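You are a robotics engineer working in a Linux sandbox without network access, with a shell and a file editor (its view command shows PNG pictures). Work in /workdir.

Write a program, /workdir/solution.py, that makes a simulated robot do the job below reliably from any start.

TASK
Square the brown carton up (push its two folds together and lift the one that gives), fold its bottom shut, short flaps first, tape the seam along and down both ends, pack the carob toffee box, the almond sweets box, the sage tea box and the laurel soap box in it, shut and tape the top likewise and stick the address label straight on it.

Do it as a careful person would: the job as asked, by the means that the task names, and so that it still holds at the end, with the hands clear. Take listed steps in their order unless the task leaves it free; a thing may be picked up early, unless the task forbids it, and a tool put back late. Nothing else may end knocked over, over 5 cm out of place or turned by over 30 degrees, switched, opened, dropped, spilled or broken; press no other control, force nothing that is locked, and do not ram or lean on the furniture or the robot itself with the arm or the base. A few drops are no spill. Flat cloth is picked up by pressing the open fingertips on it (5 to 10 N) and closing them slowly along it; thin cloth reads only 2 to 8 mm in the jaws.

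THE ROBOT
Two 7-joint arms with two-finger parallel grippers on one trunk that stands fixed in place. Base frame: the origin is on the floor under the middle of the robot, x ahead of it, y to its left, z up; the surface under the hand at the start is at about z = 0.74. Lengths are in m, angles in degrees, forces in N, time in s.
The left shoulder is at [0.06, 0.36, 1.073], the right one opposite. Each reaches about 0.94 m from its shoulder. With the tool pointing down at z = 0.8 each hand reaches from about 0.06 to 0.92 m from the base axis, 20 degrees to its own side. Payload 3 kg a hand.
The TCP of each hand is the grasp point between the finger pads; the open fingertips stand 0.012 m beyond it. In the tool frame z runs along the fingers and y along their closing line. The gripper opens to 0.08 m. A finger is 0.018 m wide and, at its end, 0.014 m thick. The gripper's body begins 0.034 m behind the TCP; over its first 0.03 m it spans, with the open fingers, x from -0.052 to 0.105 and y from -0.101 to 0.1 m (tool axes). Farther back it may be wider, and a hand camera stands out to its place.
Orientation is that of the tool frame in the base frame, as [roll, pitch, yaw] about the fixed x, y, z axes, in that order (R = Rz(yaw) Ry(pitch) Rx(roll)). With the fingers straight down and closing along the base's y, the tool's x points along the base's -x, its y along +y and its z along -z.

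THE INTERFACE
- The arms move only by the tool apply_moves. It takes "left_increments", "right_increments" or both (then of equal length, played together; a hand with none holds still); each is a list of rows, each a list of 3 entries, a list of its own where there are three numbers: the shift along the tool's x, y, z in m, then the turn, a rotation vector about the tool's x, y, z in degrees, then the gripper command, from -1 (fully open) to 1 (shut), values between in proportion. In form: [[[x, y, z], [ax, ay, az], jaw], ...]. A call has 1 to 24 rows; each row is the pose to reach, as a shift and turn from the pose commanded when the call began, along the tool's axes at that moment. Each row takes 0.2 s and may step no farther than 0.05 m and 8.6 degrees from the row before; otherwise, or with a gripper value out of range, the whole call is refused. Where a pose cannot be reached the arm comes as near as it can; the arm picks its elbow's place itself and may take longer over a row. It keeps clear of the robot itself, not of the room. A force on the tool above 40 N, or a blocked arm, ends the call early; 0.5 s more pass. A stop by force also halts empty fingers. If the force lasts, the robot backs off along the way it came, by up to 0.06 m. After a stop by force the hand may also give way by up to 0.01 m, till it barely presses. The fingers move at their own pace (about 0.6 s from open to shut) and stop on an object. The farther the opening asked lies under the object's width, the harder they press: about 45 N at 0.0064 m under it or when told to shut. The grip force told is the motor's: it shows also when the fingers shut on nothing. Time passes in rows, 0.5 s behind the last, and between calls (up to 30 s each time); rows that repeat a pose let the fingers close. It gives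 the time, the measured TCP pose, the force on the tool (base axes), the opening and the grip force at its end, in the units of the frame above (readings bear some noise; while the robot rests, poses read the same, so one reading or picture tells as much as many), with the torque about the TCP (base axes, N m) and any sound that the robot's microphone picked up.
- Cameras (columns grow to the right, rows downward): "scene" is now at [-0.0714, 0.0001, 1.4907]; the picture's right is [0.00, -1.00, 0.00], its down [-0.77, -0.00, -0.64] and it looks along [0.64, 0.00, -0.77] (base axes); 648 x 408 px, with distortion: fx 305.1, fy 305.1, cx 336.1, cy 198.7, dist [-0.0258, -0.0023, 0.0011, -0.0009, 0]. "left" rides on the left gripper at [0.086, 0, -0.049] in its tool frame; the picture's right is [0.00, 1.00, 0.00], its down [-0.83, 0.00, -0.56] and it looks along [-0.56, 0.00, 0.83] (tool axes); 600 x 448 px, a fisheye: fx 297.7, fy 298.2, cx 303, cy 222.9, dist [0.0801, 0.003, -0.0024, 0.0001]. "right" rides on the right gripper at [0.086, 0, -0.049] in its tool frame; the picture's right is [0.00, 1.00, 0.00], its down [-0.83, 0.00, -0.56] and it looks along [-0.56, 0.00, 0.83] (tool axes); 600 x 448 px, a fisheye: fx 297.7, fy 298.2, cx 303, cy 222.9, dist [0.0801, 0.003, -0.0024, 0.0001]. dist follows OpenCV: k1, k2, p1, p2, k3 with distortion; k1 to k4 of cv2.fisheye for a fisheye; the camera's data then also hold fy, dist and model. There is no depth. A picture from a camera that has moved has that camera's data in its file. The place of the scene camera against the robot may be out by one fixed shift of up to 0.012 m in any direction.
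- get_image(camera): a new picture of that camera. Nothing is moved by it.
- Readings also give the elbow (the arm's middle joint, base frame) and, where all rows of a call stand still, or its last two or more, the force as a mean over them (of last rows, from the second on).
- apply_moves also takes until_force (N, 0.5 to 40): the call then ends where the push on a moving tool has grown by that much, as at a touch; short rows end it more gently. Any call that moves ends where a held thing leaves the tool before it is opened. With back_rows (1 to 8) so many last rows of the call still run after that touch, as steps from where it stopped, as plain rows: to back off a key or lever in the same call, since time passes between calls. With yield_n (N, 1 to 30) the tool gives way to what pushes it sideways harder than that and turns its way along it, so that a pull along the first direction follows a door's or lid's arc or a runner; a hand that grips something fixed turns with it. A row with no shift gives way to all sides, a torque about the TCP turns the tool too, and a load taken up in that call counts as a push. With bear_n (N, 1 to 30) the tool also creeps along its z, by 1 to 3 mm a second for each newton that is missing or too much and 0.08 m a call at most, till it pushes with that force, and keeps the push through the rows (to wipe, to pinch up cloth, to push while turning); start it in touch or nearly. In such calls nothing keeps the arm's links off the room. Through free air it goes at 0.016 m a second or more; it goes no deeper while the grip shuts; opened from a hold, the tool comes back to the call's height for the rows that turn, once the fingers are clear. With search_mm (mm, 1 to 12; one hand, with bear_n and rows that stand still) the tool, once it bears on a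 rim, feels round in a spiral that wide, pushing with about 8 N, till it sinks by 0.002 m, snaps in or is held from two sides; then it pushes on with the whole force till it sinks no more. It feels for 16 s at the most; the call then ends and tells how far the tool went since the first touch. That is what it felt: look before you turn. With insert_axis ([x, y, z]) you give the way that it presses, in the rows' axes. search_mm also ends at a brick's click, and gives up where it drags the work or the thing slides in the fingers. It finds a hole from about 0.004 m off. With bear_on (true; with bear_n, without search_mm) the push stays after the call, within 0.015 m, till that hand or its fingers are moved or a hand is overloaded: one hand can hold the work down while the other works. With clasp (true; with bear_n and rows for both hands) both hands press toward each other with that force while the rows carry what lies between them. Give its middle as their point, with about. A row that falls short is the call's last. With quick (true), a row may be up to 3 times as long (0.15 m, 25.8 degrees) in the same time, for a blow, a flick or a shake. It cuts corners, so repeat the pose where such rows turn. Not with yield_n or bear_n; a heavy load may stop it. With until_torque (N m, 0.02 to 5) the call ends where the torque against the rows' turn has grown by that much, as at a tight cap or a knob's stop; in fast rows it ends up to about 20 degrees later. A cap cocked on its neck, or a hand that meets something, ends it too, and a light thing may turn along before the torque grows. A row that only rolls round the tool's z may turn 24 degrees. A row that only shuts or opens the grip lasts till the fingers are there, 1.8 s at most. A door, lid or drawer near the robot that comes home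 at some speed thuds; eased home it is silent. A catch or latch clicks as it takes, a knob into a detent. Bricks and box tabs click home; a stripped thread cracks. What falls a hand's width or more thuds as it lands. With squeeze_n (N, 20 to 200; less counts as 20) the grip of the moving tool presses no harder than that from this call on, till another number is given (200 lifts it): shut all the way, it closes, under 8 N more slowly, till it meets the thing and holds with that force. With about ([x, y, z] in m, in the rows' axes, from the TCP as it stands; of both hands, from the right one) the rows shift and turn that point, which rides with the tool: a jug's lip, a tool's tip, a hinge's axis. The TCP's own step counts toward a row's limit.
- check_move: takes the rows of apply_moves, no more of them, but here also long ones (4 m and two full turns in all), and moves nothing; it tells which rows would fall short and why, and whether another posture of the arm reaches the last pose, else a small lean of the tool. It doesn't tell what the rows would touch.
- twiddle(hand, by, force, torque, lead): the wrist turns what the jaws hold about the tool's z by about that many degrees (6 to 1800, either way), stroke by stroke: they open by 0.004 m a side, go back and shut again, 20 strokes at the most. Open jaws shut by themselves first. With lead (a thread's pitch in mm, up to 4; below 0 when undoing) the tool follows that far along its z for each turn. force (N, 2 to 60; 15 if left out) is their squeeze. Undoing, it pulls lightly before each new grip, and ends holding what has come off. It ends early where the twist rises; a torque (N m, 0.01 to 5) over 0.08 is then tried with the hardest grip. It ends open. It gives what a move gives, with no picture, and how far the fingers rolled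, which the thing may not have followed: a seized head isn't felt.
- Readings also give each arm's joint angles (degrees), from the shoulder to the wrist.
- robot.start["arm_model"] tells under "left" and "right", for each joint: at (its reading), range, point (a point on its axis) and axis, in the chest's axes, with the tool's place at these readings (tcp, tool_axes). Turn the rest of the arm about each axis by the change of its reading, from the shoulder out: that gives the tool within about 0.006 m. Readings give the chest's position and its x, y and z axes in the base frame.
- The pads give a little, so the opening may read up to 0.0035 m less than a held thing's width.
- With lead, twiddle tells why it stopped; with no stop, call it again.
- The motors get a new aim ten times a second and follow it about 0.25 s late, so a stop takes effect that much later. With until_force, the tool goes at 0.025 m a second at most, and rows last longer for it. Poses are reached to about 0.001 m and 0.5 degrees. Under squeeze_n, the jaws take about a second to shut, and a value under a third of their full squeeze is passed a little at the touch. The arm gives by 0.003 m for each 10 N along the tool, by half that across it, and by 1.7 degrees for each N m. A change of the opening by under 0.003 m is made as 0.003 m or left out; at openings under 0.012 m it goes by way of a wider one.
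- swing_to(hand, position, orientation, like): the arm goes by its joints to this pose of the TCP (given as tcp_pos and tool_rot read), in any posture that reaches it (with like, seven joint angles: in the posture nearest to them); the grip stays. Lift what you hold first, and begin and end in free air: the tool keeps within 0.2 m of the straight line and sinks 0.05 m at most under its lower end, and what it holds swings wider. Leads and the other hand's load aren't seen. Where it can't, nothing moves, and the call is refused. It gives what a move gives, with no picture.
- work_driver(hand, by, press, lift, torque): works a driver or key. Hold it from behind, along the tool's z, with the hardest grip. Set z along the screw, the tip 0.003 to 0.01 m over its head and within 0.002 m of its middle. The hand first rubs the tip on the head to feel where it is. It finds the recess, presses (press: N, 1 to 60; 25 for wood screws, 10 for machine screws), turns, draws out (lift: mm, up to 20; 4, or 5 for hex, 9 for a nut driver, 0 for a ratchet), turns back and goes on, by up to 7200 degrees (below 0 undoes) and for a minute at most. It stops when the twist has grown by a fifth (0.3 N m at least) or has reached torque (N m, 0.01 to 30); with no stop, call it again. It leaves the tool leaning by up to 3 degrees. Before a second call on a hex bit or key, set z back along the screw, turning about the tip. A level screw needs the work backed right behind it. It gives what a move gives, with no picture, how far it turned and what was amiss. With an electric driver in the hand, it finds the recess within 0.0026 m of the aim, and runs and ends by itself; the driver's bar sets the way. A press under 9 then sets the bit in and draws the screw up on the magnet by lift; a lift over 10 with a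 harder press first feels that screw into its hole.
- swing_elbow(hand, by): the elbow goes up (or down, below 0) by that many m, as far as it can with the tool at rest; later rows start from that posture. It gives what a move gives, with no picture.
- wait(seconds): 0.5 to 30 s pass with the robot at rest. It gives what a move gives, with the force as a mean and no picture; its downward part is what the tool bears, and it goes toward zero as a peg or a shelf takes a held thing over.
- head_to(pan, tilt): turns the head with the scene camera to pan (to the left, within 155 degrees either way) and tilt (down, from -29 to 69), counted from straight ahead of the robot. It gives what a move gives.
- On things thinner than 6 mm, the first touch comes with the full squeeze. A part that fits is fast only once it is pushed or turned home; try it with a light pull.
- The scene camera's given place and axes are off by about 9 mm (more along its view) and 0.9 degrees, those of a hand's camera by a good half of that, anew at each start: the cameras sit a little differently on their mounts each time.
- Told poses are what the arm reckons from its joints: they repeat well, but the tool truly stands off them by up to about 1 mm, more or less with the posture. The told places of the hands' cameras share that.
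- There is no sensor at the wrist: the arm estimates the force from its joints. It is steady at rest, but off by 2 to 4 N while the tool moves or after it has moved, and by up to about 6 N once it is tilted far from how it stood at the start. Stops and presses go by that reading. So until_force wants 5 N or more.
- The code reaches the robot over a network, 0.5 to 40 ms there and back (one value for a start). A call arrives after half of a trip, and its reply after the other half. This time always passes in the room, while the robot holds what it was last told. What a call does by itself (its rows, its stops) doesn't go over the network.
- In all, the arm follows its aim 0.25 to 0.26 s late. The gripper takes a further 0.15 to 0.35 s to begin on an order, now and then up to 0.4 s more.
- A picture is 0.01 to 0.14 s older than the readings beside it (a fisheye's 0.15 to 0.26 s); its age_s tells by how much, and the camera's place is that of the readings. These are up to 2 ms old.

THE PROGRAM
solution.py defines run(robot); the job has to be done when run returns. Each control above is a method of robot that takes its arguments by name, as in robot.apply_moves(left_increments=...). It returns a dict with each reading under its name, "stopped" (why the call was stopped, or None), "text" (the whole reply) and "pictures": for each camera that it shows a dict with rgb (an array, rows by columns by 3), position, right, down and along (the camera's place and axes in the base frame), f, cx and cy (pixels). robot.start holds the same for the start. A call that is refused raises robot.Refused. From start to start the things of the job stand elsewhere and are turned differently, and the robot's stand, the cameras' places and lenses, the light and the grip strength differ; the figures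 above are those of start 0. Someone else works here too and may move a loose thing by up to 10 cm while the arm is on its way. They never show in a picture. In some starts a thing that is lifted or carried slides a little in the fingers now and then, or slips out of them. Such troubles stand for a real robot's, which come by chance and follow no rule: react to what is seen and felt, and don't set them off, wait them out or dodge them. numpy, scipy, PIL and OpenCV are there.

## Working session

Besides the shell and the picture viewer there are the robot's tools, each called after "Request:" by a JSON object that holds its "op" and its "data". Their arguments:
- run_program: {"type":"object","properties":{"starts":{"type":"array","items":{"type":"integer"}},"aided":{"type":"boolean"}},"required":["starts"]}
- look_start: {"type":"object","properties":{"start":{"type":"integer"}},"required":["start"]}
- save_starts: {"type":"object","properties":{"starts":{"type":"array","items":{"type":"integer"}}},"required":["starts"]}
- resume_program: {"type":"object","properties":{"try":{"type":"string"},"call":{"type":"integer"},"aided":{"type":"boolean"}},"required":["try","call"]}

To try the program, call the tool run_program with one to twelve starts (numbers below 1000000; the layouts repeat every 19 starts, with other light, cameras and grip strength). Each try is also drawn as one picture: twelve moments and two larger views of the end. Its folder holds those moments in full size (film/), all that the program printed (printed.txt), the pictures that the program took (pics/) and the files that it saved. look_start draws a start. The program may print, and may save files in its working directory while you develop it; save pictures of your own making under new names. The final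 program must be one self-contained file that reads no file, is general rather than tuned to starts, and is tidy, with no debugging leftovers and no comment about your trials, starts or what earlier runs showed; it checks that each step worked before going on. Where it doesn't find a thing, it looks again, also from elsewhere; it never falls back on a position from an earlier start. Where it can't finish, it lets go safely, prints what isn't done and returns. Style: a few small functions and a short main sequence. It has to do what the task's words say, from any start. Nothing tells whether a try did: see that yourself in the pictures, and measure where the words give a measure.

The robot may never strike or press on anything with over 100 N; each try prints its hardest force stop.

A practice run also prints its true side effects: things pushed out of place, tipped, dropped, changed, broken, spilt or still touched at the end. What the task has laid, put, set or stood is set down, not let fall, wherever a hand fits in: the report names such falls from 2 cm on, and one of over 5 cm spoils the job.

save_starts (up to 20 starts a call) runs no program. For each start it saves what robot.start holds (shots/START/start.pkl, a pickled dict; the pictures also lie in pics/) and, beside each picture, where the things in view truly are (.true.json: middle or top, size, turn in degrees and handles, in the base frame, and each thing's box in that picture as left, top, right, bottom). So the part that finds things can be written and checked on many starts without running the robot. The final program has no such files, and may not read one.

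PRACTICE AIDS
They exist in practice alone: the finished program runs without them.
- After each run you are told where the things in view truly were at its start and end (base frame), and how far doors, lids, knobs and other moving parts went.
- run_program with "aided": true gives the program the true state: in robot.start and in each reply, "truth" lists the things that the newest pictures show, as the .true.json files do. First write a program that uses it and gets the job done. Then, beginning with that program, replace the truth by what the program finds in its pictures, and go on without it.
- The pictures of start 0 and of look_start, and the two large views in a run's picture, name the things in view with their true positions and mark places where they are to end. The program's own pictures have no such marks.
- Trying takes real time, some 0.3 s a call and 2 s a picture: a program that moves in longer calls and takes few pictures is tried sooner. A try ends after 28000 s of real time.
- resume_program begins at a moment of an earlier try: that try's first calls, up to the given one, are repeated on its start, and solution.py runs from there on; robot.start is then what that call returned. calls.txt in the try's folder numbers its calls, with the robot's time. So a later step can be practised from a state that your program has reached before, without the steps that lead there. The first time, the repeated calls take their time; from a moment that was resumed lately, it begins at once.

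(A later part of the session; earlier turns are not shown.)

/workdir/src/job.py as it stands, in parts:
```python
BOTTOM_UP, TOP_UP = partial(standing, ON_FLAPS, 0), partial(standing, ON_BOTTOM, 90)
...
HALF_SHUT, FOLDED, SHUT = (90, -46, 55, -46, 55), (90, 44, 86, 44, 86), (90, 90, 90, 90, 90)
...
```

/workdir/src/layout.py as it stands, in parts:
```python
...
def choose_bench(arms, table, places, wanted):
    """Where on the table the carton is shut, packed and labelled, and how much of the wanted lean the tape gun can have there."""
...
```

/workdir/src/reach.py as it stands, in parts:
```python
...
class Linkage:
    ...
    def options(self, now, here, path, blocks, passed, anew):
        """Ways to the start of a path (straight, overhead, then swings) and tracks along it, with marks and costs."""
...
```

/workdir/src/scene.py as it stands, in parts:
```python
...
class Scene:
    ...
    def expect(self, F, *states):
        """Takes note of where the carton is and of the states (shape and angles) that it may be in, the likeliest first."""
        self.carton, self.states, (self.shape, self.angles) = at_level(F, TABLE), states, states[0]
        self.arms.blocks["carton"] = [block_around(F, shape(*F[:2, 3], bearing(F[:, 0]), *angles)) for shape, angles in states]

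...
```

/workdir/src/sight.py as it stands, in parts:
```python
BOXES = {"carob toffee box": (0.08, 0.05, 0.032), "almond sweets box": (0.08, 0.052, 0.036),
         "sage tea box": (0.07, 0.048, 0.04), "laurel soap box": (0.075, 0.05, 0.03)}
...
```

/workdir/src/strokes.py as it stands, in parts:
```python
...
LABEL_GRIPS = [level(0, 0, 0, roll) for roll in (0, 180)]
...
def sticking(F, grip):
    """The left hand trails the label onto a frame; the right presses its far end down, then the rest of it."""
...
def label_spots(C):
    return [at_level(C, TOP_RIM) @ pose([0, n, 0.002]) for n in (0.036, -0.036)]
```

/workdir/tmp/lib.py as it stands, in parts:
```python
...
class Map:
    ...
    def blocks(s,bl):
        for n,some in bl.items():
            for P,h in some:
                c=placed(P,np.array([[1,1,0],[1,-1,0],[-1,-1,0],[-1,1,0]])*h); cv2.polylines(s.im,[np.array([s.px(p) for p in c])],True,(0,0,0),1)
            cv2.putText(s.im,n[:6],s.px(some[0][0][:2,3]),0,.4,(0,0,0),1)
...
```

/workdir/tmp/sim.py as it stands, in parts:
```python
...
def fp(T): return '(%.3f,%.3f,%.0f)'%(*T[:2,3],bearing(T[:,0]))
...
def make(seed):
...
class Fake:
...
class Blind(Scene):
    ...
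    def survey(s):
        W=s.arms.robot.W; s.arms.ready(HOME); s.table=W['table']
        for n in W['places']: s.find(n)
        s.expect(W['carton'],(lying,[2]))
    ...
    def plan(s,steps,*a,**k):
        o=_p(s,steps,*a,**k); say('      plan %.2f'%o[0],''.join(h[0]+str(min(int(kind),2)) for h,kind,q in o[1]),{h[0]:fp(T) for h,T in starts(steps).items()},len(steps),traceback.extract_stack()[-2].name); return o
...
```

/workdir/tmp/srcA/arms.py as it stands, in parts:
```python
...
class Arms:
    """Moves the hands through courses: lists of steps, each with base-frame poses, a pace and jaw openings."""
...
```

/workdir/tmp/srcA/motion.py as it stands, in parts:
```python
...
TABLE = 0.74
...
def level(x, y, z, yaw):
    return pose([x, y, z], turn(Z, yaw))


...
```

```bash
cd /workdir && cat src/reach.py src/arms.py
```

```text
def moved(balls, F):
    return np.column_stack([placed(F, balls[:, :3]), balls[:, 3]])


def clearance(balls, blocks):
    """Least distance of balls (x, y, z, radius along the last axis) from blocks (pose, half sizes)."""
    least = np.full(balls.shape[:-2], 1.0)
    for place, half in blocks:
        over = np.abs((balls[..., :3] - place[:3, 3]) @ place[:3, :3]) - half
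        distance = np.sqrt(np.maximum(over, 0) ** 2 @ np.ones(3)) + np.minimum(reduce(np.maximum, np.moveaxis(over, -1, 0)), 0)
        least = np.minimum(least, (distance - balls[..., 3]).min(-1, initial=1))
    return least


def apart(one, other):
    """Least distance between two sets of balls."""
    one, other = one.astype(np.float32), np.swapaxes(other, -1, -2).astype(np.float32)
    distance = np.sqrt(sum((one[..., :, k:k + 1] - other[..., k:k + 1, :]) ** 2 for k in range(3)))
    return (distance - one[..., :, 3:] - other[..., 3:, :]).min((-1, -2))


HAND_BALLS = np.array([[0, y, -0.058, 0.03] for y in (-0.072, -0.025, 0.025, 0.072)]
                      + [[0, -0.072, -0.085, 0.03], [0, 0.072, -0.085, 0.03], [0, -0.07, -0.13, 0.028],
                         [-0.032, 0, -0.061, 0.025], [0.094, 0, -0.064, 0.023], [0, -0.03, -0.008, 0.02], [0, 0.03, -0.008, 0.02]])
SHUT_BALLS = np.vstack([HAND_BALLS[:-2], [0, 0, -0.002, 0.017]])
WRIST_BALLS = np.array([[0, 0, -0.24, 0.052], [0, 0, -0.185, 0.05], [0, 0, -0.13, 0.047]])
ROOM = [(pose([0.6, 0, TABLE - 0.1]), np.array([0.4, 1.0, 0.1])), (pose([-0.15, 0, 1.0]), np.array([0.1, 0.15, 0.6]))]


def carried(balls, p, R):
    """Balls given in the tool's frame, for many tool poses."""
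    centres = p[:, None] + balls[:, :3] @ R.transpose(0, 2, 1)
    return np.concatenate([centres, np.broadcast_to(balls[:, 3:], (len(p), len(balls), 1))], -1)


class Linkage:
    """Kinematics of one arm, for many postures at once."""

    def __init__(self, start, hand):
        model = start["arm_model"][hand]
        chest = pose(start["chest position"], np.array(start["chest axes"]).T)
        self.zero = np.array(model["at"], float)
        self.limits = np.array(model["range"], float).T
        self.axes = np.array([unit(chest[:3, :3] @ a) for a in model["axis"]])
        self.points = np.array(model["point"]) @ chest[:3, :3].T + chest[:3, 3]
        self.tool = chest @ pose(model["tcp"], Rotation.from_matrix(np.array(model["tool_axes"]).T).as_matrix())
        self.cross = np.array([np.cross(np.eye(3), a) for a in self.axes])
        self.side = SIDE[hand]
        self.column = (pose(self.points[1] - 0.19 * Z), np.array([0.07, 0.07, 0.15]))
        self.load = HAND_BALLS

    def forward(self, q):
        """Tool position, tool rotation, and each joint's axis and point."""
        angle = np.radians(q - self.zero)[..., None, None]
        spins = np.eye(3) + np.sin(angle) * self.cross + (1 - np.cos(angle)) * (self.cross @ self.cross)
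        R, t, axes, points = np.tile(np.eye(3), (len(q), 1, 1)), np.zeros((len(q), 3)), [], []
        for i in range(7):
            axes.append(R @ self.axes[i])
            points.append(R @ self.points[i] + t)
            R = R @ spins[:, i]
            t = points[-1] - R @ self.points[i]
        return R @ self.tool[:3, 3] + t, R @ self.tool[:3, :3], np.stack(axes, 1), np.stack(points, 1)

    def toward(self, q, T, rounds):
        """Least joint motion toward a tool pose, as the arm makes it; also what is left of the way."""
        for _ in range(rounds):
            p, R, axes, points = self.forward(q)
            miss = np.hstack([T[:3, 3] - p, Rotation.from_matrix(T[:3, :3] @ R.transpose(0, 2, 1)).as_rotvec()])
            J = np.concatenate([np.cross(axes, p[:, None] - points), axes], 2)
            step = J @ np.linalg.solve(J.transpose(0, 2, 1) @ J + 1e-4 * np.eye(6), miss[..., None])
            step = np.degrees(step[..., 0])
            q = np.clip(q + step * np.minimum(1, 15 / (np.abs(step).max(1, keepdims=True) + 1e-9)), *self.limits)
        return q, np.linalg.norm(miss * [1, 1, 1, 0.2, 0.2, 0.2], axis=1)

    def balls(self, q):
        """Balls that wrap the arm (the first 13), the hand and its load."""
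        p, R, axes, points = self.forward(q.reshape(-1, 7))
        shoulder, elbow, wrist = points[:, 1], points[:, 3], points[:, 4]
        bulge = 0.065 * self.side * axes[:, 5]
        parts = [(shoulder + s * axes[:, 1], 0.07) for s in (-0.07, 0.07)] + [(shoulder + s * (elbow - shoulder), 0.08) for s in (0.33, 0.67, 1)]
        parts += [(elbow + s * (wrist - elbow), 0.065) for s in (0.25, 0.5, 1)]
        parts += [(elbow + s * (wrist - elbow) + bulge, 0.07) for s in (0.75, 1)]
        arm = np.stack([np.column_stack([c, np.full(len(p), r)]) for c, r in parts], 1)
        return np.concatenate([arm, carried(np.vstack([WRIST_BALLS, self.load]), p, R)], 1).reshape(*q.shape[:-1], -1, 4)

    def clear(self, q, blocks):
        """Mark for the room left around postures: above 0 is safe, 1 is ample."""
        balls = self.balls(q)
        arm, hand = balls[..., :13, :], balls[..., 13:, :]
        return np.min([clearance(arm, ROOM + blocks) / 0.04, clearance(hand, blocks + [self.column]) / 0.02, apart(arm[..., :5, :], hand) / 0.03], 0)

    def follow(self, q, path, blocks):
        """Postures at a path's poses from each first posture, and a mark for each."""
        track, mark = [q], np.ones(len(q))
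        for A, B in zip(path, path[1:]):
            distance, angle = gap(A, B)
            count = int(np.ceil(max(distance / 0.03, angle / 6) - 1e-3))
            for i in range(count):
                before, T = q, blend(A, B, (i + 1) / count)
                q, miss = self.toward(q, T, 3)
                late = (miss > 0.0005) & (mark > 0)
                if late.any():
                    q[late], miss[late] = self.toward(q[late], T, 4)
                room = np.minimum(q - self.limits[0], self.limits[1] - q).min(1)
                mark = np.min([mark, (room - 1) / 15, 1 - miss / 0.002, self.clear(q, blocks), 2 - np.abs(q - before).max(1) / 18], 0)
            track.append(q)
        return np.stack(track, 1), mark

    def postures(self, T, count=150):
        """Postures of all kinds that put the tool at a pose."""
        low, high = [-100, -50, -100, 60, -160, 0, -205], [100, 70, 100, 165, 160, 130, 115]
        q, miss = self.toward(np.random.default_rng(0).uniform(low, high, (count, 7)), T, 30)
        q = q[(miss <= max(0.001, miss.min())) & ((np.abs(q[:, 2]) < 120) | (miss == miss.min()))]
        return q[np.unique(np.round(q / [20, 999, 20, 999, 60, 999, 90]), axis=0, return_index=True)[1]]

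    def raised(self, T):
        """The pose above another from which a swing cannot bring the hand or its load down on anything."""
        wide = (np.linalg.norm(self.load[:, :2], axis=1) + self.load[:, 3]).max()
        out = (T[:3, 3] - 0.2 * T[:3, 2] - self.points[1]) * (X + Y)
        return shifted(T, max(0.0, 1.02 + wide - T[2, 3]) * Z + np.clip(np.linalg.norm(out), 0.33, 0.67) * unit(out) - out)

    def options(self, now, here, path, blocks, passed, anew):
        """Ways to the start of a path (straight, overhead, then swings) and tracks along it, with marks and costs."""
        first = path[0]
        up, over = self.raised(here), self.raised(first)
        ways, marks = self.follow(now[None], [here] + leg(here, first, 14), blocks)
        costs = np.zeros(1)
        if anew:
            rise, risen = self.follow(now[None], [here] + leg(here, up, 3), blocks)
            high, mark = self.follow(rise[:, -1], [up] + leg(up, over, 8) + leg(over, first, 3), blocks)
            q = self.postures(first)
            down, lowered = self.follow(q, [first] + leg(first, over, 3), blocks)
            across = rise[0, -1] + np.linspace(0, 1, 9)[1:-1, None] * (down[:, -1:] - rise[0, -1])
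            swung = np.concatenate([np.repeat(rise, len(q), 0), across, down[:, ::-1]], 1)
            ways, marks = np.vstack([ways, np.hstack([rise, high[:, 1:]]), swung]), np.r_[marks, np.minimum(np.r_[mark, lowered], risen)]
            costs = np.r_[0, 0.03, 0.12 + 0.0003 * np.abs(q - now).sum(1)]
        tracks, followed = self.follow(ways[:, -1], path, blocks)
        marks = np.min([marks, followed, self.clear(ways[:, 1:], blocks + passed).min(1)], 0)
        elbows = self.forward(tracks.reshape(-1, 7))[3][:, 3, 2].reshape(len(tracks), -1)
        return ways, tracks, marks, costs + 0.001 * np.abs(tracks[:, 0, 2]) + 3 * np.maximum(0, 1.22 - elbows.min(1))


def starts(steps):
    return {h: step[h] for step in steps[::-1] for h in HANDS if h in step}


class Arms:
    """Moves the hands through courses: lists of steps, each with base-frame poses, a pace and jaw openings."""

    def __init__(self, robot):
        self.robot = robot
        self.reading = robot.wait(seconds=0.5)
        self.aimed = {h: self.at(h) for h in HANDS}
        self.opening = {h: 0.08 for h in HANDS}
        self.links = {h: Linkage(robot.start, h) for h in HANDS}
        self.blocks = {}
        self.heard = ""
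        self.top_pace = FAST
        self.last_call = time.monotonic()

    def at(self, hand):
        R = Rotation.from_euler("xyz", self.reading[hand + "_tool_rot"], degrees=True)
        return pose(self.reading[hand + "_tcp_pos"], R.as_matrix())

    def width(self, hand):
        return self.reading[hand + "_gripper_width"]

    def force(self, hand):
        return np.array(self.reading[hand + "_force"])

    def joints(self, hand):
        return np.array(self.reading[hand + "_joint angles"])

    def rows(self, hand, path):
        jaw = float(np.clip(1 - self.opening[hand] / 0.04, -1, 1))
        steps = np.linalg.inv(self.aimed[hand]) @ np.array(path)
        return [[s[:3, 3].tolist(), Rotation.from_matrix(s[:3, :3]).as_rotvec(degrees=True).tolist(), jaw] for s in steps]

    def fill(self, steps, pace):
        """Cuts the legs between steps into rows."""
        paths = {h: [self.aimed[h]] for h in HANDS if any(h in step for step in steps)}
        for step in steps:
            gaps = [gap(paths[h][-1], step[h]) for h in paths if h in step]
            count = int(np.ceil(max(1e-3, *(max(d / pace, a / min(8, 500 * pace)) for d, a in gaps))))
            for h, path in paths.items():
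                path += leg(path[-1], step.get(h, path[-1]), count)
        return {h: path[1:] for h, path in paths.items()}

    def move(self, paths, **given):
        """One call of rows; gives the reason why it did not go through, if any."""
        try:
            self.reading = self.robot.apply_moves(**{h + "_increments": self.rows(h, path) for h, path in paths.items()}, **given)
        except self.robot.Refused as refusal:
            return str(refusal)
        self.last_call = time.monotonic()
        self.heard += self.reading.get("heard") or ""
        gaps = np.array([gap(self.at(h), path[-1]) for h, path in paths.items()])
        stopped = self.reading["stopped"] or ("fell short" if (gaps > [0.018, 6]).any() else None)
        self.aimed.update({h: self.at(h) for h in HANDS} if stopped else {h: path[-1] for h, path in paths.items()})
        return stopped

    def play(self, steps, **given):
        """Goes through a course, which has to go through."""
        for (pace, jaws, wary), alike in groupby(steps, lambda step: (step["pace"], step["jaws"], step["wary"])):
            self.opening.update(jaws)
            touch = dict(until_force=9) if wary else {}
            paths = self.fill(list(alike), min(pace, self.top_pace))
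            for first in range(0, len(next(iter(paths.values()))), 24):
                stopped = self.move({h: path[first:first + 24] for h, path in paths.items()}, **given, **touch)
                if stopped:
                    raise Failed(f"a move was stopped ({stopped})")

    def settle(self):
        """Waits till the hands, which touch nothing, stand still, and counts on from where they are."""
        self.reading = self.robot.wait(seconds=0.5)
        self.aimed = {h: self.at(h) for h in HANDS}
        self.last_call = time.monotonic()

    def keep_in_touch(self):
        """The robot must not be left without a call during long planning."""
        if time.monotonic() > self.last_call + 20:
            self.settle()

    def options(self, hand, steps, touched, anew):
        """A hand's best ways into a course."""
        link, given = self.links[hand], [step[hand] for step in steps if hand in step]
        path = [given[0] if given else self.aimed[hand]]
        for step in steps:
            path.append(step.get(hand, path[-1]))
        blocks, passed = ([b for name, some in self.blocks.items() if (name in touched) == which for b in some] for which in (False, True))
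        ways, tracks, marks, costs = link.options(self.joints(hand), self.aimed[hand], path[1:], blocks, passed, given and anew)
        keep = np.argsort(costs - np.minimum(marks, 0.6))[:24]
        return dict(kinds=keep, postures=ways[keep, -4], ways=link.balls(ways[keep]), tracks=link.balls(tracks[keep]),
                    marks=marks[keep] if given else np.ones(1), costs=costs[keep])

    def plan(self, steps, touched=(), margin=0, anew=True):
        """Worth of a course (above 0 if it is safe), and how and in which order the hands get to its start."""
        self.keep_in_touch()
        left, right = (self.options(h, steps, touched, anew) for h in HANDS)
        lw, rw = left["ways"][:, None], right["ways"][None]
        orders = [np.minimum(apart(lw[:, :, 1:], rw[:, :, :1]), apart(lw[:, :, -1:], rw[:, :, 1:])).min(-1),
                  np.minimum(apart(lw[:, :, :1], rw[:, :, 1:]), apart(lw[:, :, 1:], rw[:, :, -1:])).min(-1)]
        between = np.minimum(apart(left["tracks"][:, None], right["tracks"][None]).min(-1) + 0.01, np.max(orders, 0)) / 0.04
        marks = np.minimum(np.minimum.outer(left["marks"], right["marks"]), between) - margin
        worth = np.where(marks > 0, 3 + np.minimum(marks, 0.5) + 0.15 * marks - np.add.outer(left["costs"], right["costs"]), marks)
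        i, j = np.unravel_index(worth.argmax(), worth.shape)
        entries = [(h, found["kinds"][k], found["postures"][k]) for h, found, k in zip(HANDS, (left, right), (i, j))]
        ease = [min(order[i, j], 0.02) + 0.015 * (kind > 1) + 0.01 * order[i, j] for order, (_, kind, _) in zip(orders, entries)]
        return worth[i, j], entries if ease[0] >= ease[1] else entries[::-1]

    def poised(self, steps, touched):
        """Whether the hands are about at the start of a course, in postures that can follow all of it."""
        return all(close(self.aimed[h], T, 0.02, 8) for h, T in starts(steps).items()) and self.plan(steps, touched, -0.16, False)[0] > 0

    def ready(self, *courses, touched=()):
        """Brings the hands to the start of the best of some courses, in postures that can follow all of it; tells which that is."""
        for attempt in range(4):
            plans = [self.plan(steps, touched, -0.05 * attempt) for steps in courses]
            best = int(np.argmax([worth for worth, _ in plans]))
            first = starts(courses[best])
            self.opening.update({h: jaw for step in courses[best] for h, jaw in step["jaws"].items() if step[h] is first[h]})
            if plans[best][0] > 0 and all(self.enter(h, first[h], kind, q) for h, kind, q in plans[best][1] if h in first):
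                self.settle()
                return best
            self.withdraw(attempt)
        raise Failed("the arms find no way to their next place")

    def swing(self, hand, T, posture, splits=3):
        """Takes a hand to a pose by its joints, in halves if the robot finds no way for the whole."""
        angles = Rotation.from_matrix(T[:3, :3]).as_euler("xyz", degrees=True)
        try:
            self.reading = self.robot.swing_to(hand=hand, position=T[:3, 3].tolist(), orientation=angles.tolist(), like=posture.tolist())
        except self.robot.Refused:
            half = (self.joints(hand) + posture) / 2
            (p,), (R,) = self.links[hand].forward(half[None])[:2]
            return splits and p[2] > 1.05 and self.swing(hand, pose(p, R), half, splits - 1) and self.swing(hand, T, posture, splits - 1)
        self.aimed[hand] = self.at(hand)
        return True

    def enter(self, hand, T, kind, posture):
        """Takes a hand to a pose: straight (kind 0), overhead (1) or by a swing into a posture."""
        up, over = (self.links[hand].raised(end) for end in (self.aimed[hand], T))
        if kind > 1:
            self.play(way(hand, FAST, up))
            if not self.swing(hand, over, posture):
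                return False
        self.play(way(hand, FAST, *([up, over, T] if kind == 1 else [T])))
        return True

    def glide(self, hand, pace, *poses, **given):
        """Moves a hand, which may stop short."""
        path = self.fill(way(hand, pace, *poses), min(pace, self.top_pace))[hand]
        any(self.move({hand: path[first:first + 24]}, **given) for first in range(0, len(path), 24))

    def back_off(self, holding=None):
        """Empty hands open, and hands that are low down go back and up."""
        self.opening.update({h: np.clip(self.width(h) + 0.015, 0.03, 0.08) for h in HANDS if h != holding and self.opening[h] < 0.03})
        for h in HANDS:
            T = self.aimed[h]
            back = T @ pose(-0.03 * Z * (T[2, 2] < -0.3 and h != holding))
            self.glide(h, EASY, T, T, T, *([back, hovering(back, 0.08)] if T[2, 3] < 0.97 else []))
        self.settle()

    def withdraw(self, variant=0):
        """Both hands go up and out to their own sides; one that is cramped swings there."""
        for h in sorted(HANDS, key=lambda h: -SIDE[h] * self.aimed[h][1, 3]):
            link, here, other = self.links[h], self.aimed[h], other_hand(h)
            up = link.raised(here)
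            side = pose([0.48 + 0.02 * variant, -SIDE[h] * (0.51 - 0.1 * variant), up[2, 3] + 0.02 * variant], up[:3, :3])
            rolled = [[up, side @ level(0, 0, 0, roll)] for roll in (60, -60)]
            for path in ([up, side], [blend(here, up, 0.4), side], *rolled, [up, blend(up, side, 0.5)], [up]):
                track, mark = link.follow(self.joints(h)[None], [here] + [T for A, B in zip([here] + path, path) for T in leg(A, B, 4)], [])
                if mark[0] > -0.2 and apart(link.balls(track[0, 2:]), self.links[other].balls(self.joints(other))).min() > 0:
                    self.glide(h, FAST, *path)
                    break
            else:
                self.glide(h, EASY, at_level(here, up[2, 3]))
                if self.aimed[h][2, 3] > 1.02:
                    self.swing(h, pose(side[:3, 3], aim(-Z, -X)), link.zero)
```

```bash
cd /workdir && cat src/scene.py; grep -n "LABEL_GRIPS" -A45 src/strokes.py | head -120; cat tmp/g3.py tmp/g4.py
```

```text
HOME = both(lambda hand: way(hand, FAST, pose([0.48, -SIDE[hand] * 0.46, 1.16], aim(-Z, -X))))
AHEAD = (-5, 52)
SPREAD = [0.03, 0.03, 8, 10, 15, 15, 15, 15]


def alike(T, other):
    """Of a level pose and the same turned half round, the one that is more like another."""
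    return T if T[:3, 0] @ other[:3, 0] > 0 else T @ level(0, 0, 0, 180)


class Scene:
    """What the cameras have shown of the table and the things on it."""

    def __init__(self, arms):
        self.arms, self.places, self.homes, self.gaze = arms, {}, {}, None
        self.mounts = {camera: np.eye(4) for camera in CAMERAS}
        self.table = self.bench = self.lean = self.needed = self.carton = self.states = self.shape = self.angles = None
        self.held = self.holder = self.grip = None

    def view(self, camera, gaze=AHEAD):
        robot = self.arms.robot
        if camera == "scene" and gaze != self.gaze:
            robot.head_to(pan=gaze[0], tilt=gaze[1])
            robot.wait(seconds=0.5)
            self.gaze = gaze
        return View(robot.get_image(camera=camera)["pictures"][camera], camera, self.mounts[camera])

    def views_around(self):
        """Views of the table, each from somewhere else."""
        yield self.view("scene")
        self.arms.ready(HOME)
        for gaze in (AHEAD, (20, 50), (-30, 50), (-5, 65)):
            yield self.view("scene", gaze)
        for hand, x, y in (("left", 0.42, 0.15), ("left", 0.62, 0.2), ("right", 0.45, -0.2), ("right", 0.45, -0.5)):
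            steps = way(hand, FAST, pose([x, y, 1.1], aim(-Z, -X)))
            if self.arms.plan(steps)[0] > 0:
                self.arms.ready(steps)
                yield self.view(hand)

    def seek(self, name, finder, *views):
        for view in chain(views, self.views_around()):
            found = finder(view)
            if found is not None:
                return found
        raise Failed(f"the {name} is nowhere to be seen")

    def note(self, name, T):
        self.places[name] = alike(T, self.places.get(name, T)) if name in BOXES else T
        self.arms.blocks[name] = blocks_of(name, T)

    def find(self, name, *views):
        self.note(name, self.seek(name, FINDERS[name], *views))

    def survey(self):
        self.arms.ready(HOME)
        view = self.view("scene")
        self.table = self.seek("table", find_table, view)
        leaflet = find_leaflet(view, self.table)
        if leaflet is not None:
            self.note("leaflet", leaflet)
        for name in FINDERS:
            self.find(name, view)
        self.expect(self.seek("carton", lambda view: find_flat([view]), view), (lying, [2]))

    def calibrate(self):
        """Each hand looks at the boxes from four sides."""
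        middle, views = np.mean([self.places[name][:3, 3] for name in BOXES], 0), [self.view("scene")]
        for hand in HANDS:
            inward = bearing(self.arms.links[hand].points[1] - middle)
            for roll, height in ((45, 1.06), (-15, 0.94), (-75, 1.06), (-135, 0.94), (-45, 1.0)):
                steps = way(hand, FAST, pose([*middle[:2], height], aim(-Z, turn(Z, inward - SIDE[hand] * roll)[:, 0])))
                if self.arms.plan(steps)[0] > 0:
                    self.arms.ready(steps)
                    views.append(self.view(hand))
            self.arms.ready(HOME)
        self.mounts = camera_mounts(views, self.places)

    def expect(self, F, *states):
        """Takes note of where the carton is and of the states (shape and angles) that it may be in, the likeliest first."""
        self.carton, self.states, (self.shape, self.angles) = at_level(F, TABLE), states, states[0]
        self.arms.blocks["carton"] = [block_around(F, shape(*F[:2, 3], bearing(F[:, 0]), *angles)) for shape, angles in states]

    def best_fit(self, views, places):
        fits = [(shape, *fit_carton(views, shape, np.r_[place, angles], SPREAD[:3 + len(angles)]), 0.04 * (k > 0))
                for place in places for k, (shape, angles) in enumerate(self.states)]
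        return max(fits, key=lambda found: found[2] - found[3])[:3]

    def carton_view(self, camera):
        """A view without the bits of outline that belong to other things or to the table's edge."""
        view = self.view(camera)
        others = np.array([placed(place, (2 * CORNERS - 1) * half) for place, half in blocks_without(self.arms, "carton")])
        on_table = np.array([inside(self.table, point) > 0.02 for point in view.at_height(view.card, TABLE)], bool)
        view.card = view.card[on_table & (silhouette_misses(others, view.pose, view.card) > 4)]
        return view

    def look(self):
        """Measures the carton with all cameras; it, or a box, may have been moved."""
        place = np.r_[self.carton[:2, 3], bearing(self.carton[:, 0])]
        for _ in range(2):
            views = [self.carton_view(camera) for camera in CAMERAS if (camera, self.held) != ("right", "tape gun")]
            for name in set(BOXES) & set(self.arms.blocks):
                B = find_box(views[-1], name)
                if B is not None and not close(B, self.places[name], 0.025, 360):
                    self.note(name, B)
            shape, values, share = self.best_fit(views, [place])
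            if share < 0.6:
                middle = np.median(views[-1].at_height(views[-1].card, TABLE + 0.06), 0)[:2] if len(views[-1].card) else place[:2]
                places = [place + [x, y, 0] for x in (-0.07, 0, 0.07) for y in (-0.07, 0, 0.07)] + [[*middle, place[2] + yaw] for yaw in range(-75, 90, 25)]
                rough = self.best_fit(views[-1:], places)[1]
                shape, values, share = self.best_fit(views, [rough[:3]])
            if share >= 0.6:
                return self.expect(level(*values[:2], TABLE, values[2]), (shape, values[3:]))
            self.arms.withdraw()
        raise Failed("the carton does not look as it should")

    def hold(self, name=None, hand=None, grip=None):
        """Takes note of what a hand holds and of how it holds that, or of the hands' being empty."""
        self.held, self.holder, self.grip = name, hand, grip
        self.arms.blocks.pop(name, None)
        self.arms.links["right"].load, self.arms.top_pace = (ARMED_BALLS, EASY) if name == "tape gun" else (HAND_BALLS, FAST)

    def look_at_grip(self):
        if self.held == "tape gun":
            check(np.allclose(handle_distances(self.view("right")), self.grip, 0.05, 0.0045), "the tape gun has slid in the hand")
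        elif self.held == "address label":
            grip = find_label_grip(self.view("right"), self.arms.at("left"), self.grip)
            if grip is not None:
                self.grip = grip
                return
            L = find_label(self.view("scene"))
            if L is not None and close(L, self.places["label"], 0.04, 20):
                self.hold()
                raise Failed("the label has stayed on its feeder")

    def approach(self, courses, touched, look):
        """Takes the hands to the start of a course and looks from there; tells which course it is."""
        for tries in range(4):
            if tries > 1:
                self.arms.withdraw(tries - 2)
            chosen = self.arms.ready(*courses(), touched=touched)
            look(starts(courses()[chosen]))
            if self.arms.poised(courses()[chosen], touched):
                return chosen
        raise Failed(f"the hands do not get to the {touched[0]}")

    def at_carton(self, courses):
        chosen = self.approach(courses, ["carton"], lambda hands: (self.look_at_grip(), self.look()))
        return courses()[chosen]

    def at_thing(self, name, courses, *touched):
        return self.approach(courses, [name, "carton", *touched], lambda hands: self.find(name, *map(self.view, hands)))
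277:LABEL_GRIPS = [level(0, 0, 0, roll) for roll in (0, 180)]
278-
279-
280-def slanted(F, grip, *places):
281-    """Poses of a hand that points down at half a right angle along a frame's x, its jaws one above the other."""
282-    return [F @ pose([s, 0, h], aim(X - Z, Y)) @ grip for s, h in places]
283-
284-
285-def peeling(L, grip):
286-    """The left hand takes the label by the end that juts out from the feeder and draws it off."""
287-    poses = slanted(L, grip, (-0.11, 0.1), (-0.08, 0.03), (-0.049, 0.0145), (-0.085, 0.06), (-0.105, 0.15))
288-    return (way("left", FAST, poses[0], jaw=0.05) + way("left", EASY, poses[1]) + way("left", 0.006, poses[2])
289-            + way("left", CREEP, *poses[2:4], jaw=0) + way("left", SLOW, poses[4]))
290-
291-
292-def sticking(F, grip):
293-    """The left hand trails the label onto a frame; the right presses its far end down, then the rest of it."""
294-    def tips(s, h):
295-        return leaning(F, [s, 0, h], turn(Z, 35) @ X, 15, FINGER)
296-
297-    def dab(s):
298-        return (way("right", EASY, tips(s, 0.02), jaw=0.03) + way("right", CREEP, tips(s, 0.004)) + way("right", 0.0012, tips(s, -0.0025))
299-                + way("right", EASY, tips(s, 0.02)))
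300-
301-    poses = slanted(F, grip, (-0.016, 0.125), (-0.016, 0.098), (-0.034, 0.069), (-0.046, 0.045), (-0.049, 0.03), (-0.078, 0.027), (-0.088, 0.06))
302-    return (way("left", EASY, poses[0]) + way("right", FAST, tips(0.1, 0.13), jaw=0.08) + way("left", SLOW, *poses[1:5]) + dab(0.04)[:3]
303-            + way("left", CREEP, *poses[4:6], jaw=0.014) + way("left", BRISK, poses[6], shifted(poses[6], 0.17 * Y + 0.12 * Z))
304-            + dab(0.04)[3:] + dab(0) + dab(-0.04) + way("right", BRISK, tips(0.04, 0.13), jaw=0.08))
305-
306-
307-def label_spots(C):
308-    return [at_level(C, TOP_RIM) @ pose([0, n, 0.002]) for n in (0.036, -0.036)]
import sys,json
from PIL import Image
sys.argv=['x','b','0','0']
exec(open('/workdir/tmp/sim.py').read().replace("if __name__=='__main__':","if 0:")); P=builtins.print
def V(f):
    d=json.load(open(f[:-4]+'.json')); d['rgb']=np.array(Image.open(f).convert('RGB')); return View(d,f[:-4].split('_')[-1])
W,rng=make(6); R=Fake(W,rng,0,0); R.scene=type('S',(),dict(step='',shape=lying,busy=False)); arms=Arms(R); arms.keep_in_touch=lambda:None; sc=R.scene=Blind(arms); sc.survey()
for b in BOXES: arms.blocks.pop(b)
P({k:fp(v) for k,v in sc.places.items()},corner(sc.table))
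C=level(.507,-.229,TABLE,-157); sc.expect(C,(TOP_UP,SHUT))
CAM = pose([.086,0,-.049],np.array([[0, 1, 0], [-.8266, 0, -.5628], [-.5628, 0, .8266]]).T)
tool=V('runs/097_start82/pics/675_left.png').told@np.linalg.inv(CAM); tool[:3,:3]=Rotation.from_matrix(tool[:3,:3]).as_matrix()
for g in LABEL_GRIPS:
    P([np.round(gap(tool,sticking(F,g)[0]['left']),3) for F in label_spots(C)],[round(float(arms.plan(sticking(F,g),['carton'])[0]),2) for F in label_spots(C)])
    m=find_label_grip(V('runs/097_start82/pics/674_right.png'),tool,g)
    if m is not None: P(np.round(gap(m,g),4),[round(float(arms.plan(sticking(F,m),['carton'])[0]),2) for F in label_spots(C)])
    for F in label_spots(C):
        o=[arms.options(h,sticking(F,g),['carton'],True) for h in HANDS]; P('  marks',[x['marks'].max().round(2) for x in o],'leaflet',clearance(swept(sticking(F,g)),arms.blocks['leaflet']).round(3))
S=Scene(arms); S.table=sc.table; S.places=sc.places; S.expect(C,(TOP_UP,SHUT))
S.view=lambda c,g=None: V('runs/097_start82/pics/%s.png'%dict(left='675_left',right='676_right',scene='677_scene')[c])
import glob
fs=sorted(glob.glob('runs/097_start82/pics/0[1-6]*.png')); P([f[-14:] for f in fs])
S.mounts=camera_mounts([V(f) for f in fs if 'scene' not in f]+[V([f for f in fs if 'scene' in f][0])],S.places) 
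def VV(c,g=None):
    v=V('runs/097_start82/pics/%s.png'%dict(left='675_left',right='676_right',scene='677_scene')[c]); v.pose=v.told@S.mounts[c]; return v
S.view=VV
_f=fit_carton
def fit_carton(*a):
    o=_f(*a); P('  fit',o[0],o[1]); return o
S.look(); P(fp(S.carton),S.angles)
m=find_label_grip(VV('right'),tool,LABEL_GRIPS[1]); P(gap(m,LABEL_GRIPS[1]))
P([round(float(arms.plan(sticking(F,m),['carton'])[0]),2) for F in label_spots(S.carton)], arms.blocks['carton'][0][1])
import sys
seeds=range(int(sys.argv[1]),int(sys.argv[2])+1); sys.argv=['x','b','0','0']
exec(open('/workdir/tmp/sim.py').read().replace("if __name__=='__main__':","if 0:")); P=builtins.print
for seed in seeds:
    W,rng=make(seed); R=Fake(W,rng,0,0); R.scene=type('S',(),dict(step='',shape=lying,busy=False)); arms=Arms(R); arms.keep_in_touch=lambda:None; sc=R.scene=Blind(arms); sc.survey()
    B,lean=choose_bench(arms,sc.table,sc.places,70); F=choose_opening(arms,sc.table,sc.carton,B)
    def spare(test):
        best=0
        for lim in (35,45,52,58):
            for l in arms.links.values(): l.limits[0][3]=lim
            if not test(): break
            best=lim
        for l in arms.links.values(): l.limits[0][3]=6
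        return best
    P(seed,fp(B),lean,'close',spare(lambda:reachable(arms,closing_courses(B))),'tape',spare(lambda:reachable(arms,taping_courses(B,lean),ARMED_BALLS)),'label',spare(lambda:any(reachable(arms,[sticking(F,g)]) for F in label_spots(B) for g in LABEL_GRIPS)),fp(F),'open',spare(lambda:reachable(arms,opening_courses(F,B))),
      'turned',[round(float(arms.plan(sticking(F@level(0,0,0,180),g),['carton',*BOXES])[0]),1) for F in label_spots(B) for g in LABEL_GRIPS],flush=True)
```

```bash
cd /workdir && export OMP_NUM_THREADS=1 && cat runs/097_start82/printed.txt | head -20; cat > tmp/g5.py <<'E'
import sys
sys.argv=['x','b','0','0']
exec(open('/workdir/tmp/sim.py').read().replace("if __name__=='__main__':","if 0:")); P=builtins.print
W,rng=make(6); R=Fake(W,rng,0,0); R.scene=type('S',(),dict(step='',shape=lying,busy=False)); arms=Arms(R); arms.keep_in_touch=lambda:None; sc=R.scene=Blind(arms); sc.survey()
for lean in (56,63,70,78):
    B,l=choose_bench(arms,sc.table,sc.places,lean); P(lean,fp(B),l)
for b in BOXES: arms.blocks.pop(b)
for x,y in ((.48,-.24),(.5,-.22),(.51,-.228),(.52,-.24)):
  for yaw in (-135,-143,-150,-158,-165):
    C=level(x,y,TABLE,yaw); sc.expect(C,(TOP_UP,SHUT))
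    P(x,y,yaw,[[round(float(arms.options('left',sticking(F,g),['carton'],True)['marks'].max()),2) for F in label_spots(C)] for g in LABEL_GRIPS],[[round(float(arms.plan(sticking(F,g),['carton'])[0]),2) for F in label_spots(C)] for g in LABEL_GRIPS],flush=True)
E
time python3 tmp/g5.py
```

```text
the arms find no way to their next place
the arms find no way to their next place
the arms find no way to their next place
the arms find no way to their next place
the arms find no way to their next place
the arms find no way to their next place
the arms find no way to their next place
Not done: stick label, inspect label
56 (0.480,-0.240,-149) 56.0
63 (0.480,-0.240,-143) 63.0
70 (0.480,-0.240,-143) 70.0
78 (0.480,-0.240,-143) 78.0
0.48 -0.24 -135 [[0.99, 1.0], [0.99, 1.0]] [[3.02, 2.98], [3.4, 3.41]]
0.48 -0.24 -143 [[0.85, 1.0], [0.84, 1.0]] [[2.84, 2.82], [3.23, 3.3]]
0.48 -0.24 -150 [[-9.37, 0.94], [-9.16, 0.99]] [[-9.37, 2.73], [-9.16, 3.19]]
0.48 -0.24 -158 [[-65.27, 0.86], [-24.71, 0.93]] [[-65.27, 2.53], [-24.71, 3.04]]
0.48 -0.24 -165 [[-42.73, -7.86], [-36.71, -7.33]] [[-42.73, -7.86], [-36.71, -7.33]]
0.5 -0.22 -135 [[0.99, 1.0], [0.99, 1.0]] [[3.01, 3.13], [3.38, 3.56]]
0.5 -0.22 -143 [[0.88, 1.0], [0.91, 1.0]] [[2.83, 3.06], [3.2, 3.54]]
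0.5 -0.22 -150 [[-10.54, 0.93], [-10.89, 0.99]] [[-10.54, 2.94], [-10.89, 3.39]]
0.5 -0.22 -158 [[-62.06, 0.77], [-26.55, 0.89]] [[-62.06, 2.7], [-26.55, 3.2]]
0.5 -0.22 -165 [[-43.27, -10.63], [-37.86, -9.78]] [[-43.27, -10.63], [-37.86, -9.78]]
0.51 -0.228 -135 [[0.97, 1.0], [0.97, 1.0]] [[2.9, 3.1], [3.32, 3.56]]
0.51 -0.228 -143 [[-65.06, 0.99], [-129.01, 0.99]] [[-65.06, 3.04], [-129.01, 3.5]]
0.51 -0.228 -150 [[-71.4, 0.88], [-19.63, 0.98]] [[-71.4, 2.97], [-19.63, 3.4]]
0.51 -0.228 -158 [[-32.63, -41.43], [-32.17, -0.97]] [[-32.63, -41.43], [-32.17, -0.97]]
0.51 -0.228 -165 [[-49.84, -44.56], [-44.7, -77.52]] [[-49.84, -44.56], [-44.7, -77.52]]
0.52 -0.24 -135 [[0.85, 1.0], [0.85, 1.0]] [[2.85, 3.06], [3.21, 3.54]]
0.52 -0.24 -143 [[-73.66, 0.99], [-180.2, 0.99]] [[-73.66, 2.99], [-180.2, 3.44]]
0.52 -0.24 -150 [[-25.31, 0.8], [-26.18, 0.95]] [[-25.31, 2.91], [-26.18, 3.31]]
0.52 -0.24 -158 [[-69.25, -8.65], [-41.57, -8.24]] [[-69.25, -8.65], [-41.57, -8.24]]
0.52 -0.24 -165 [[-51.62, -47.88], [-51.05, -56.31]] [[-51.62, -47.88], [-51.05, -56.31]]
real	1m11.799s
user	1m9.436s
sys	0m1.340s
```

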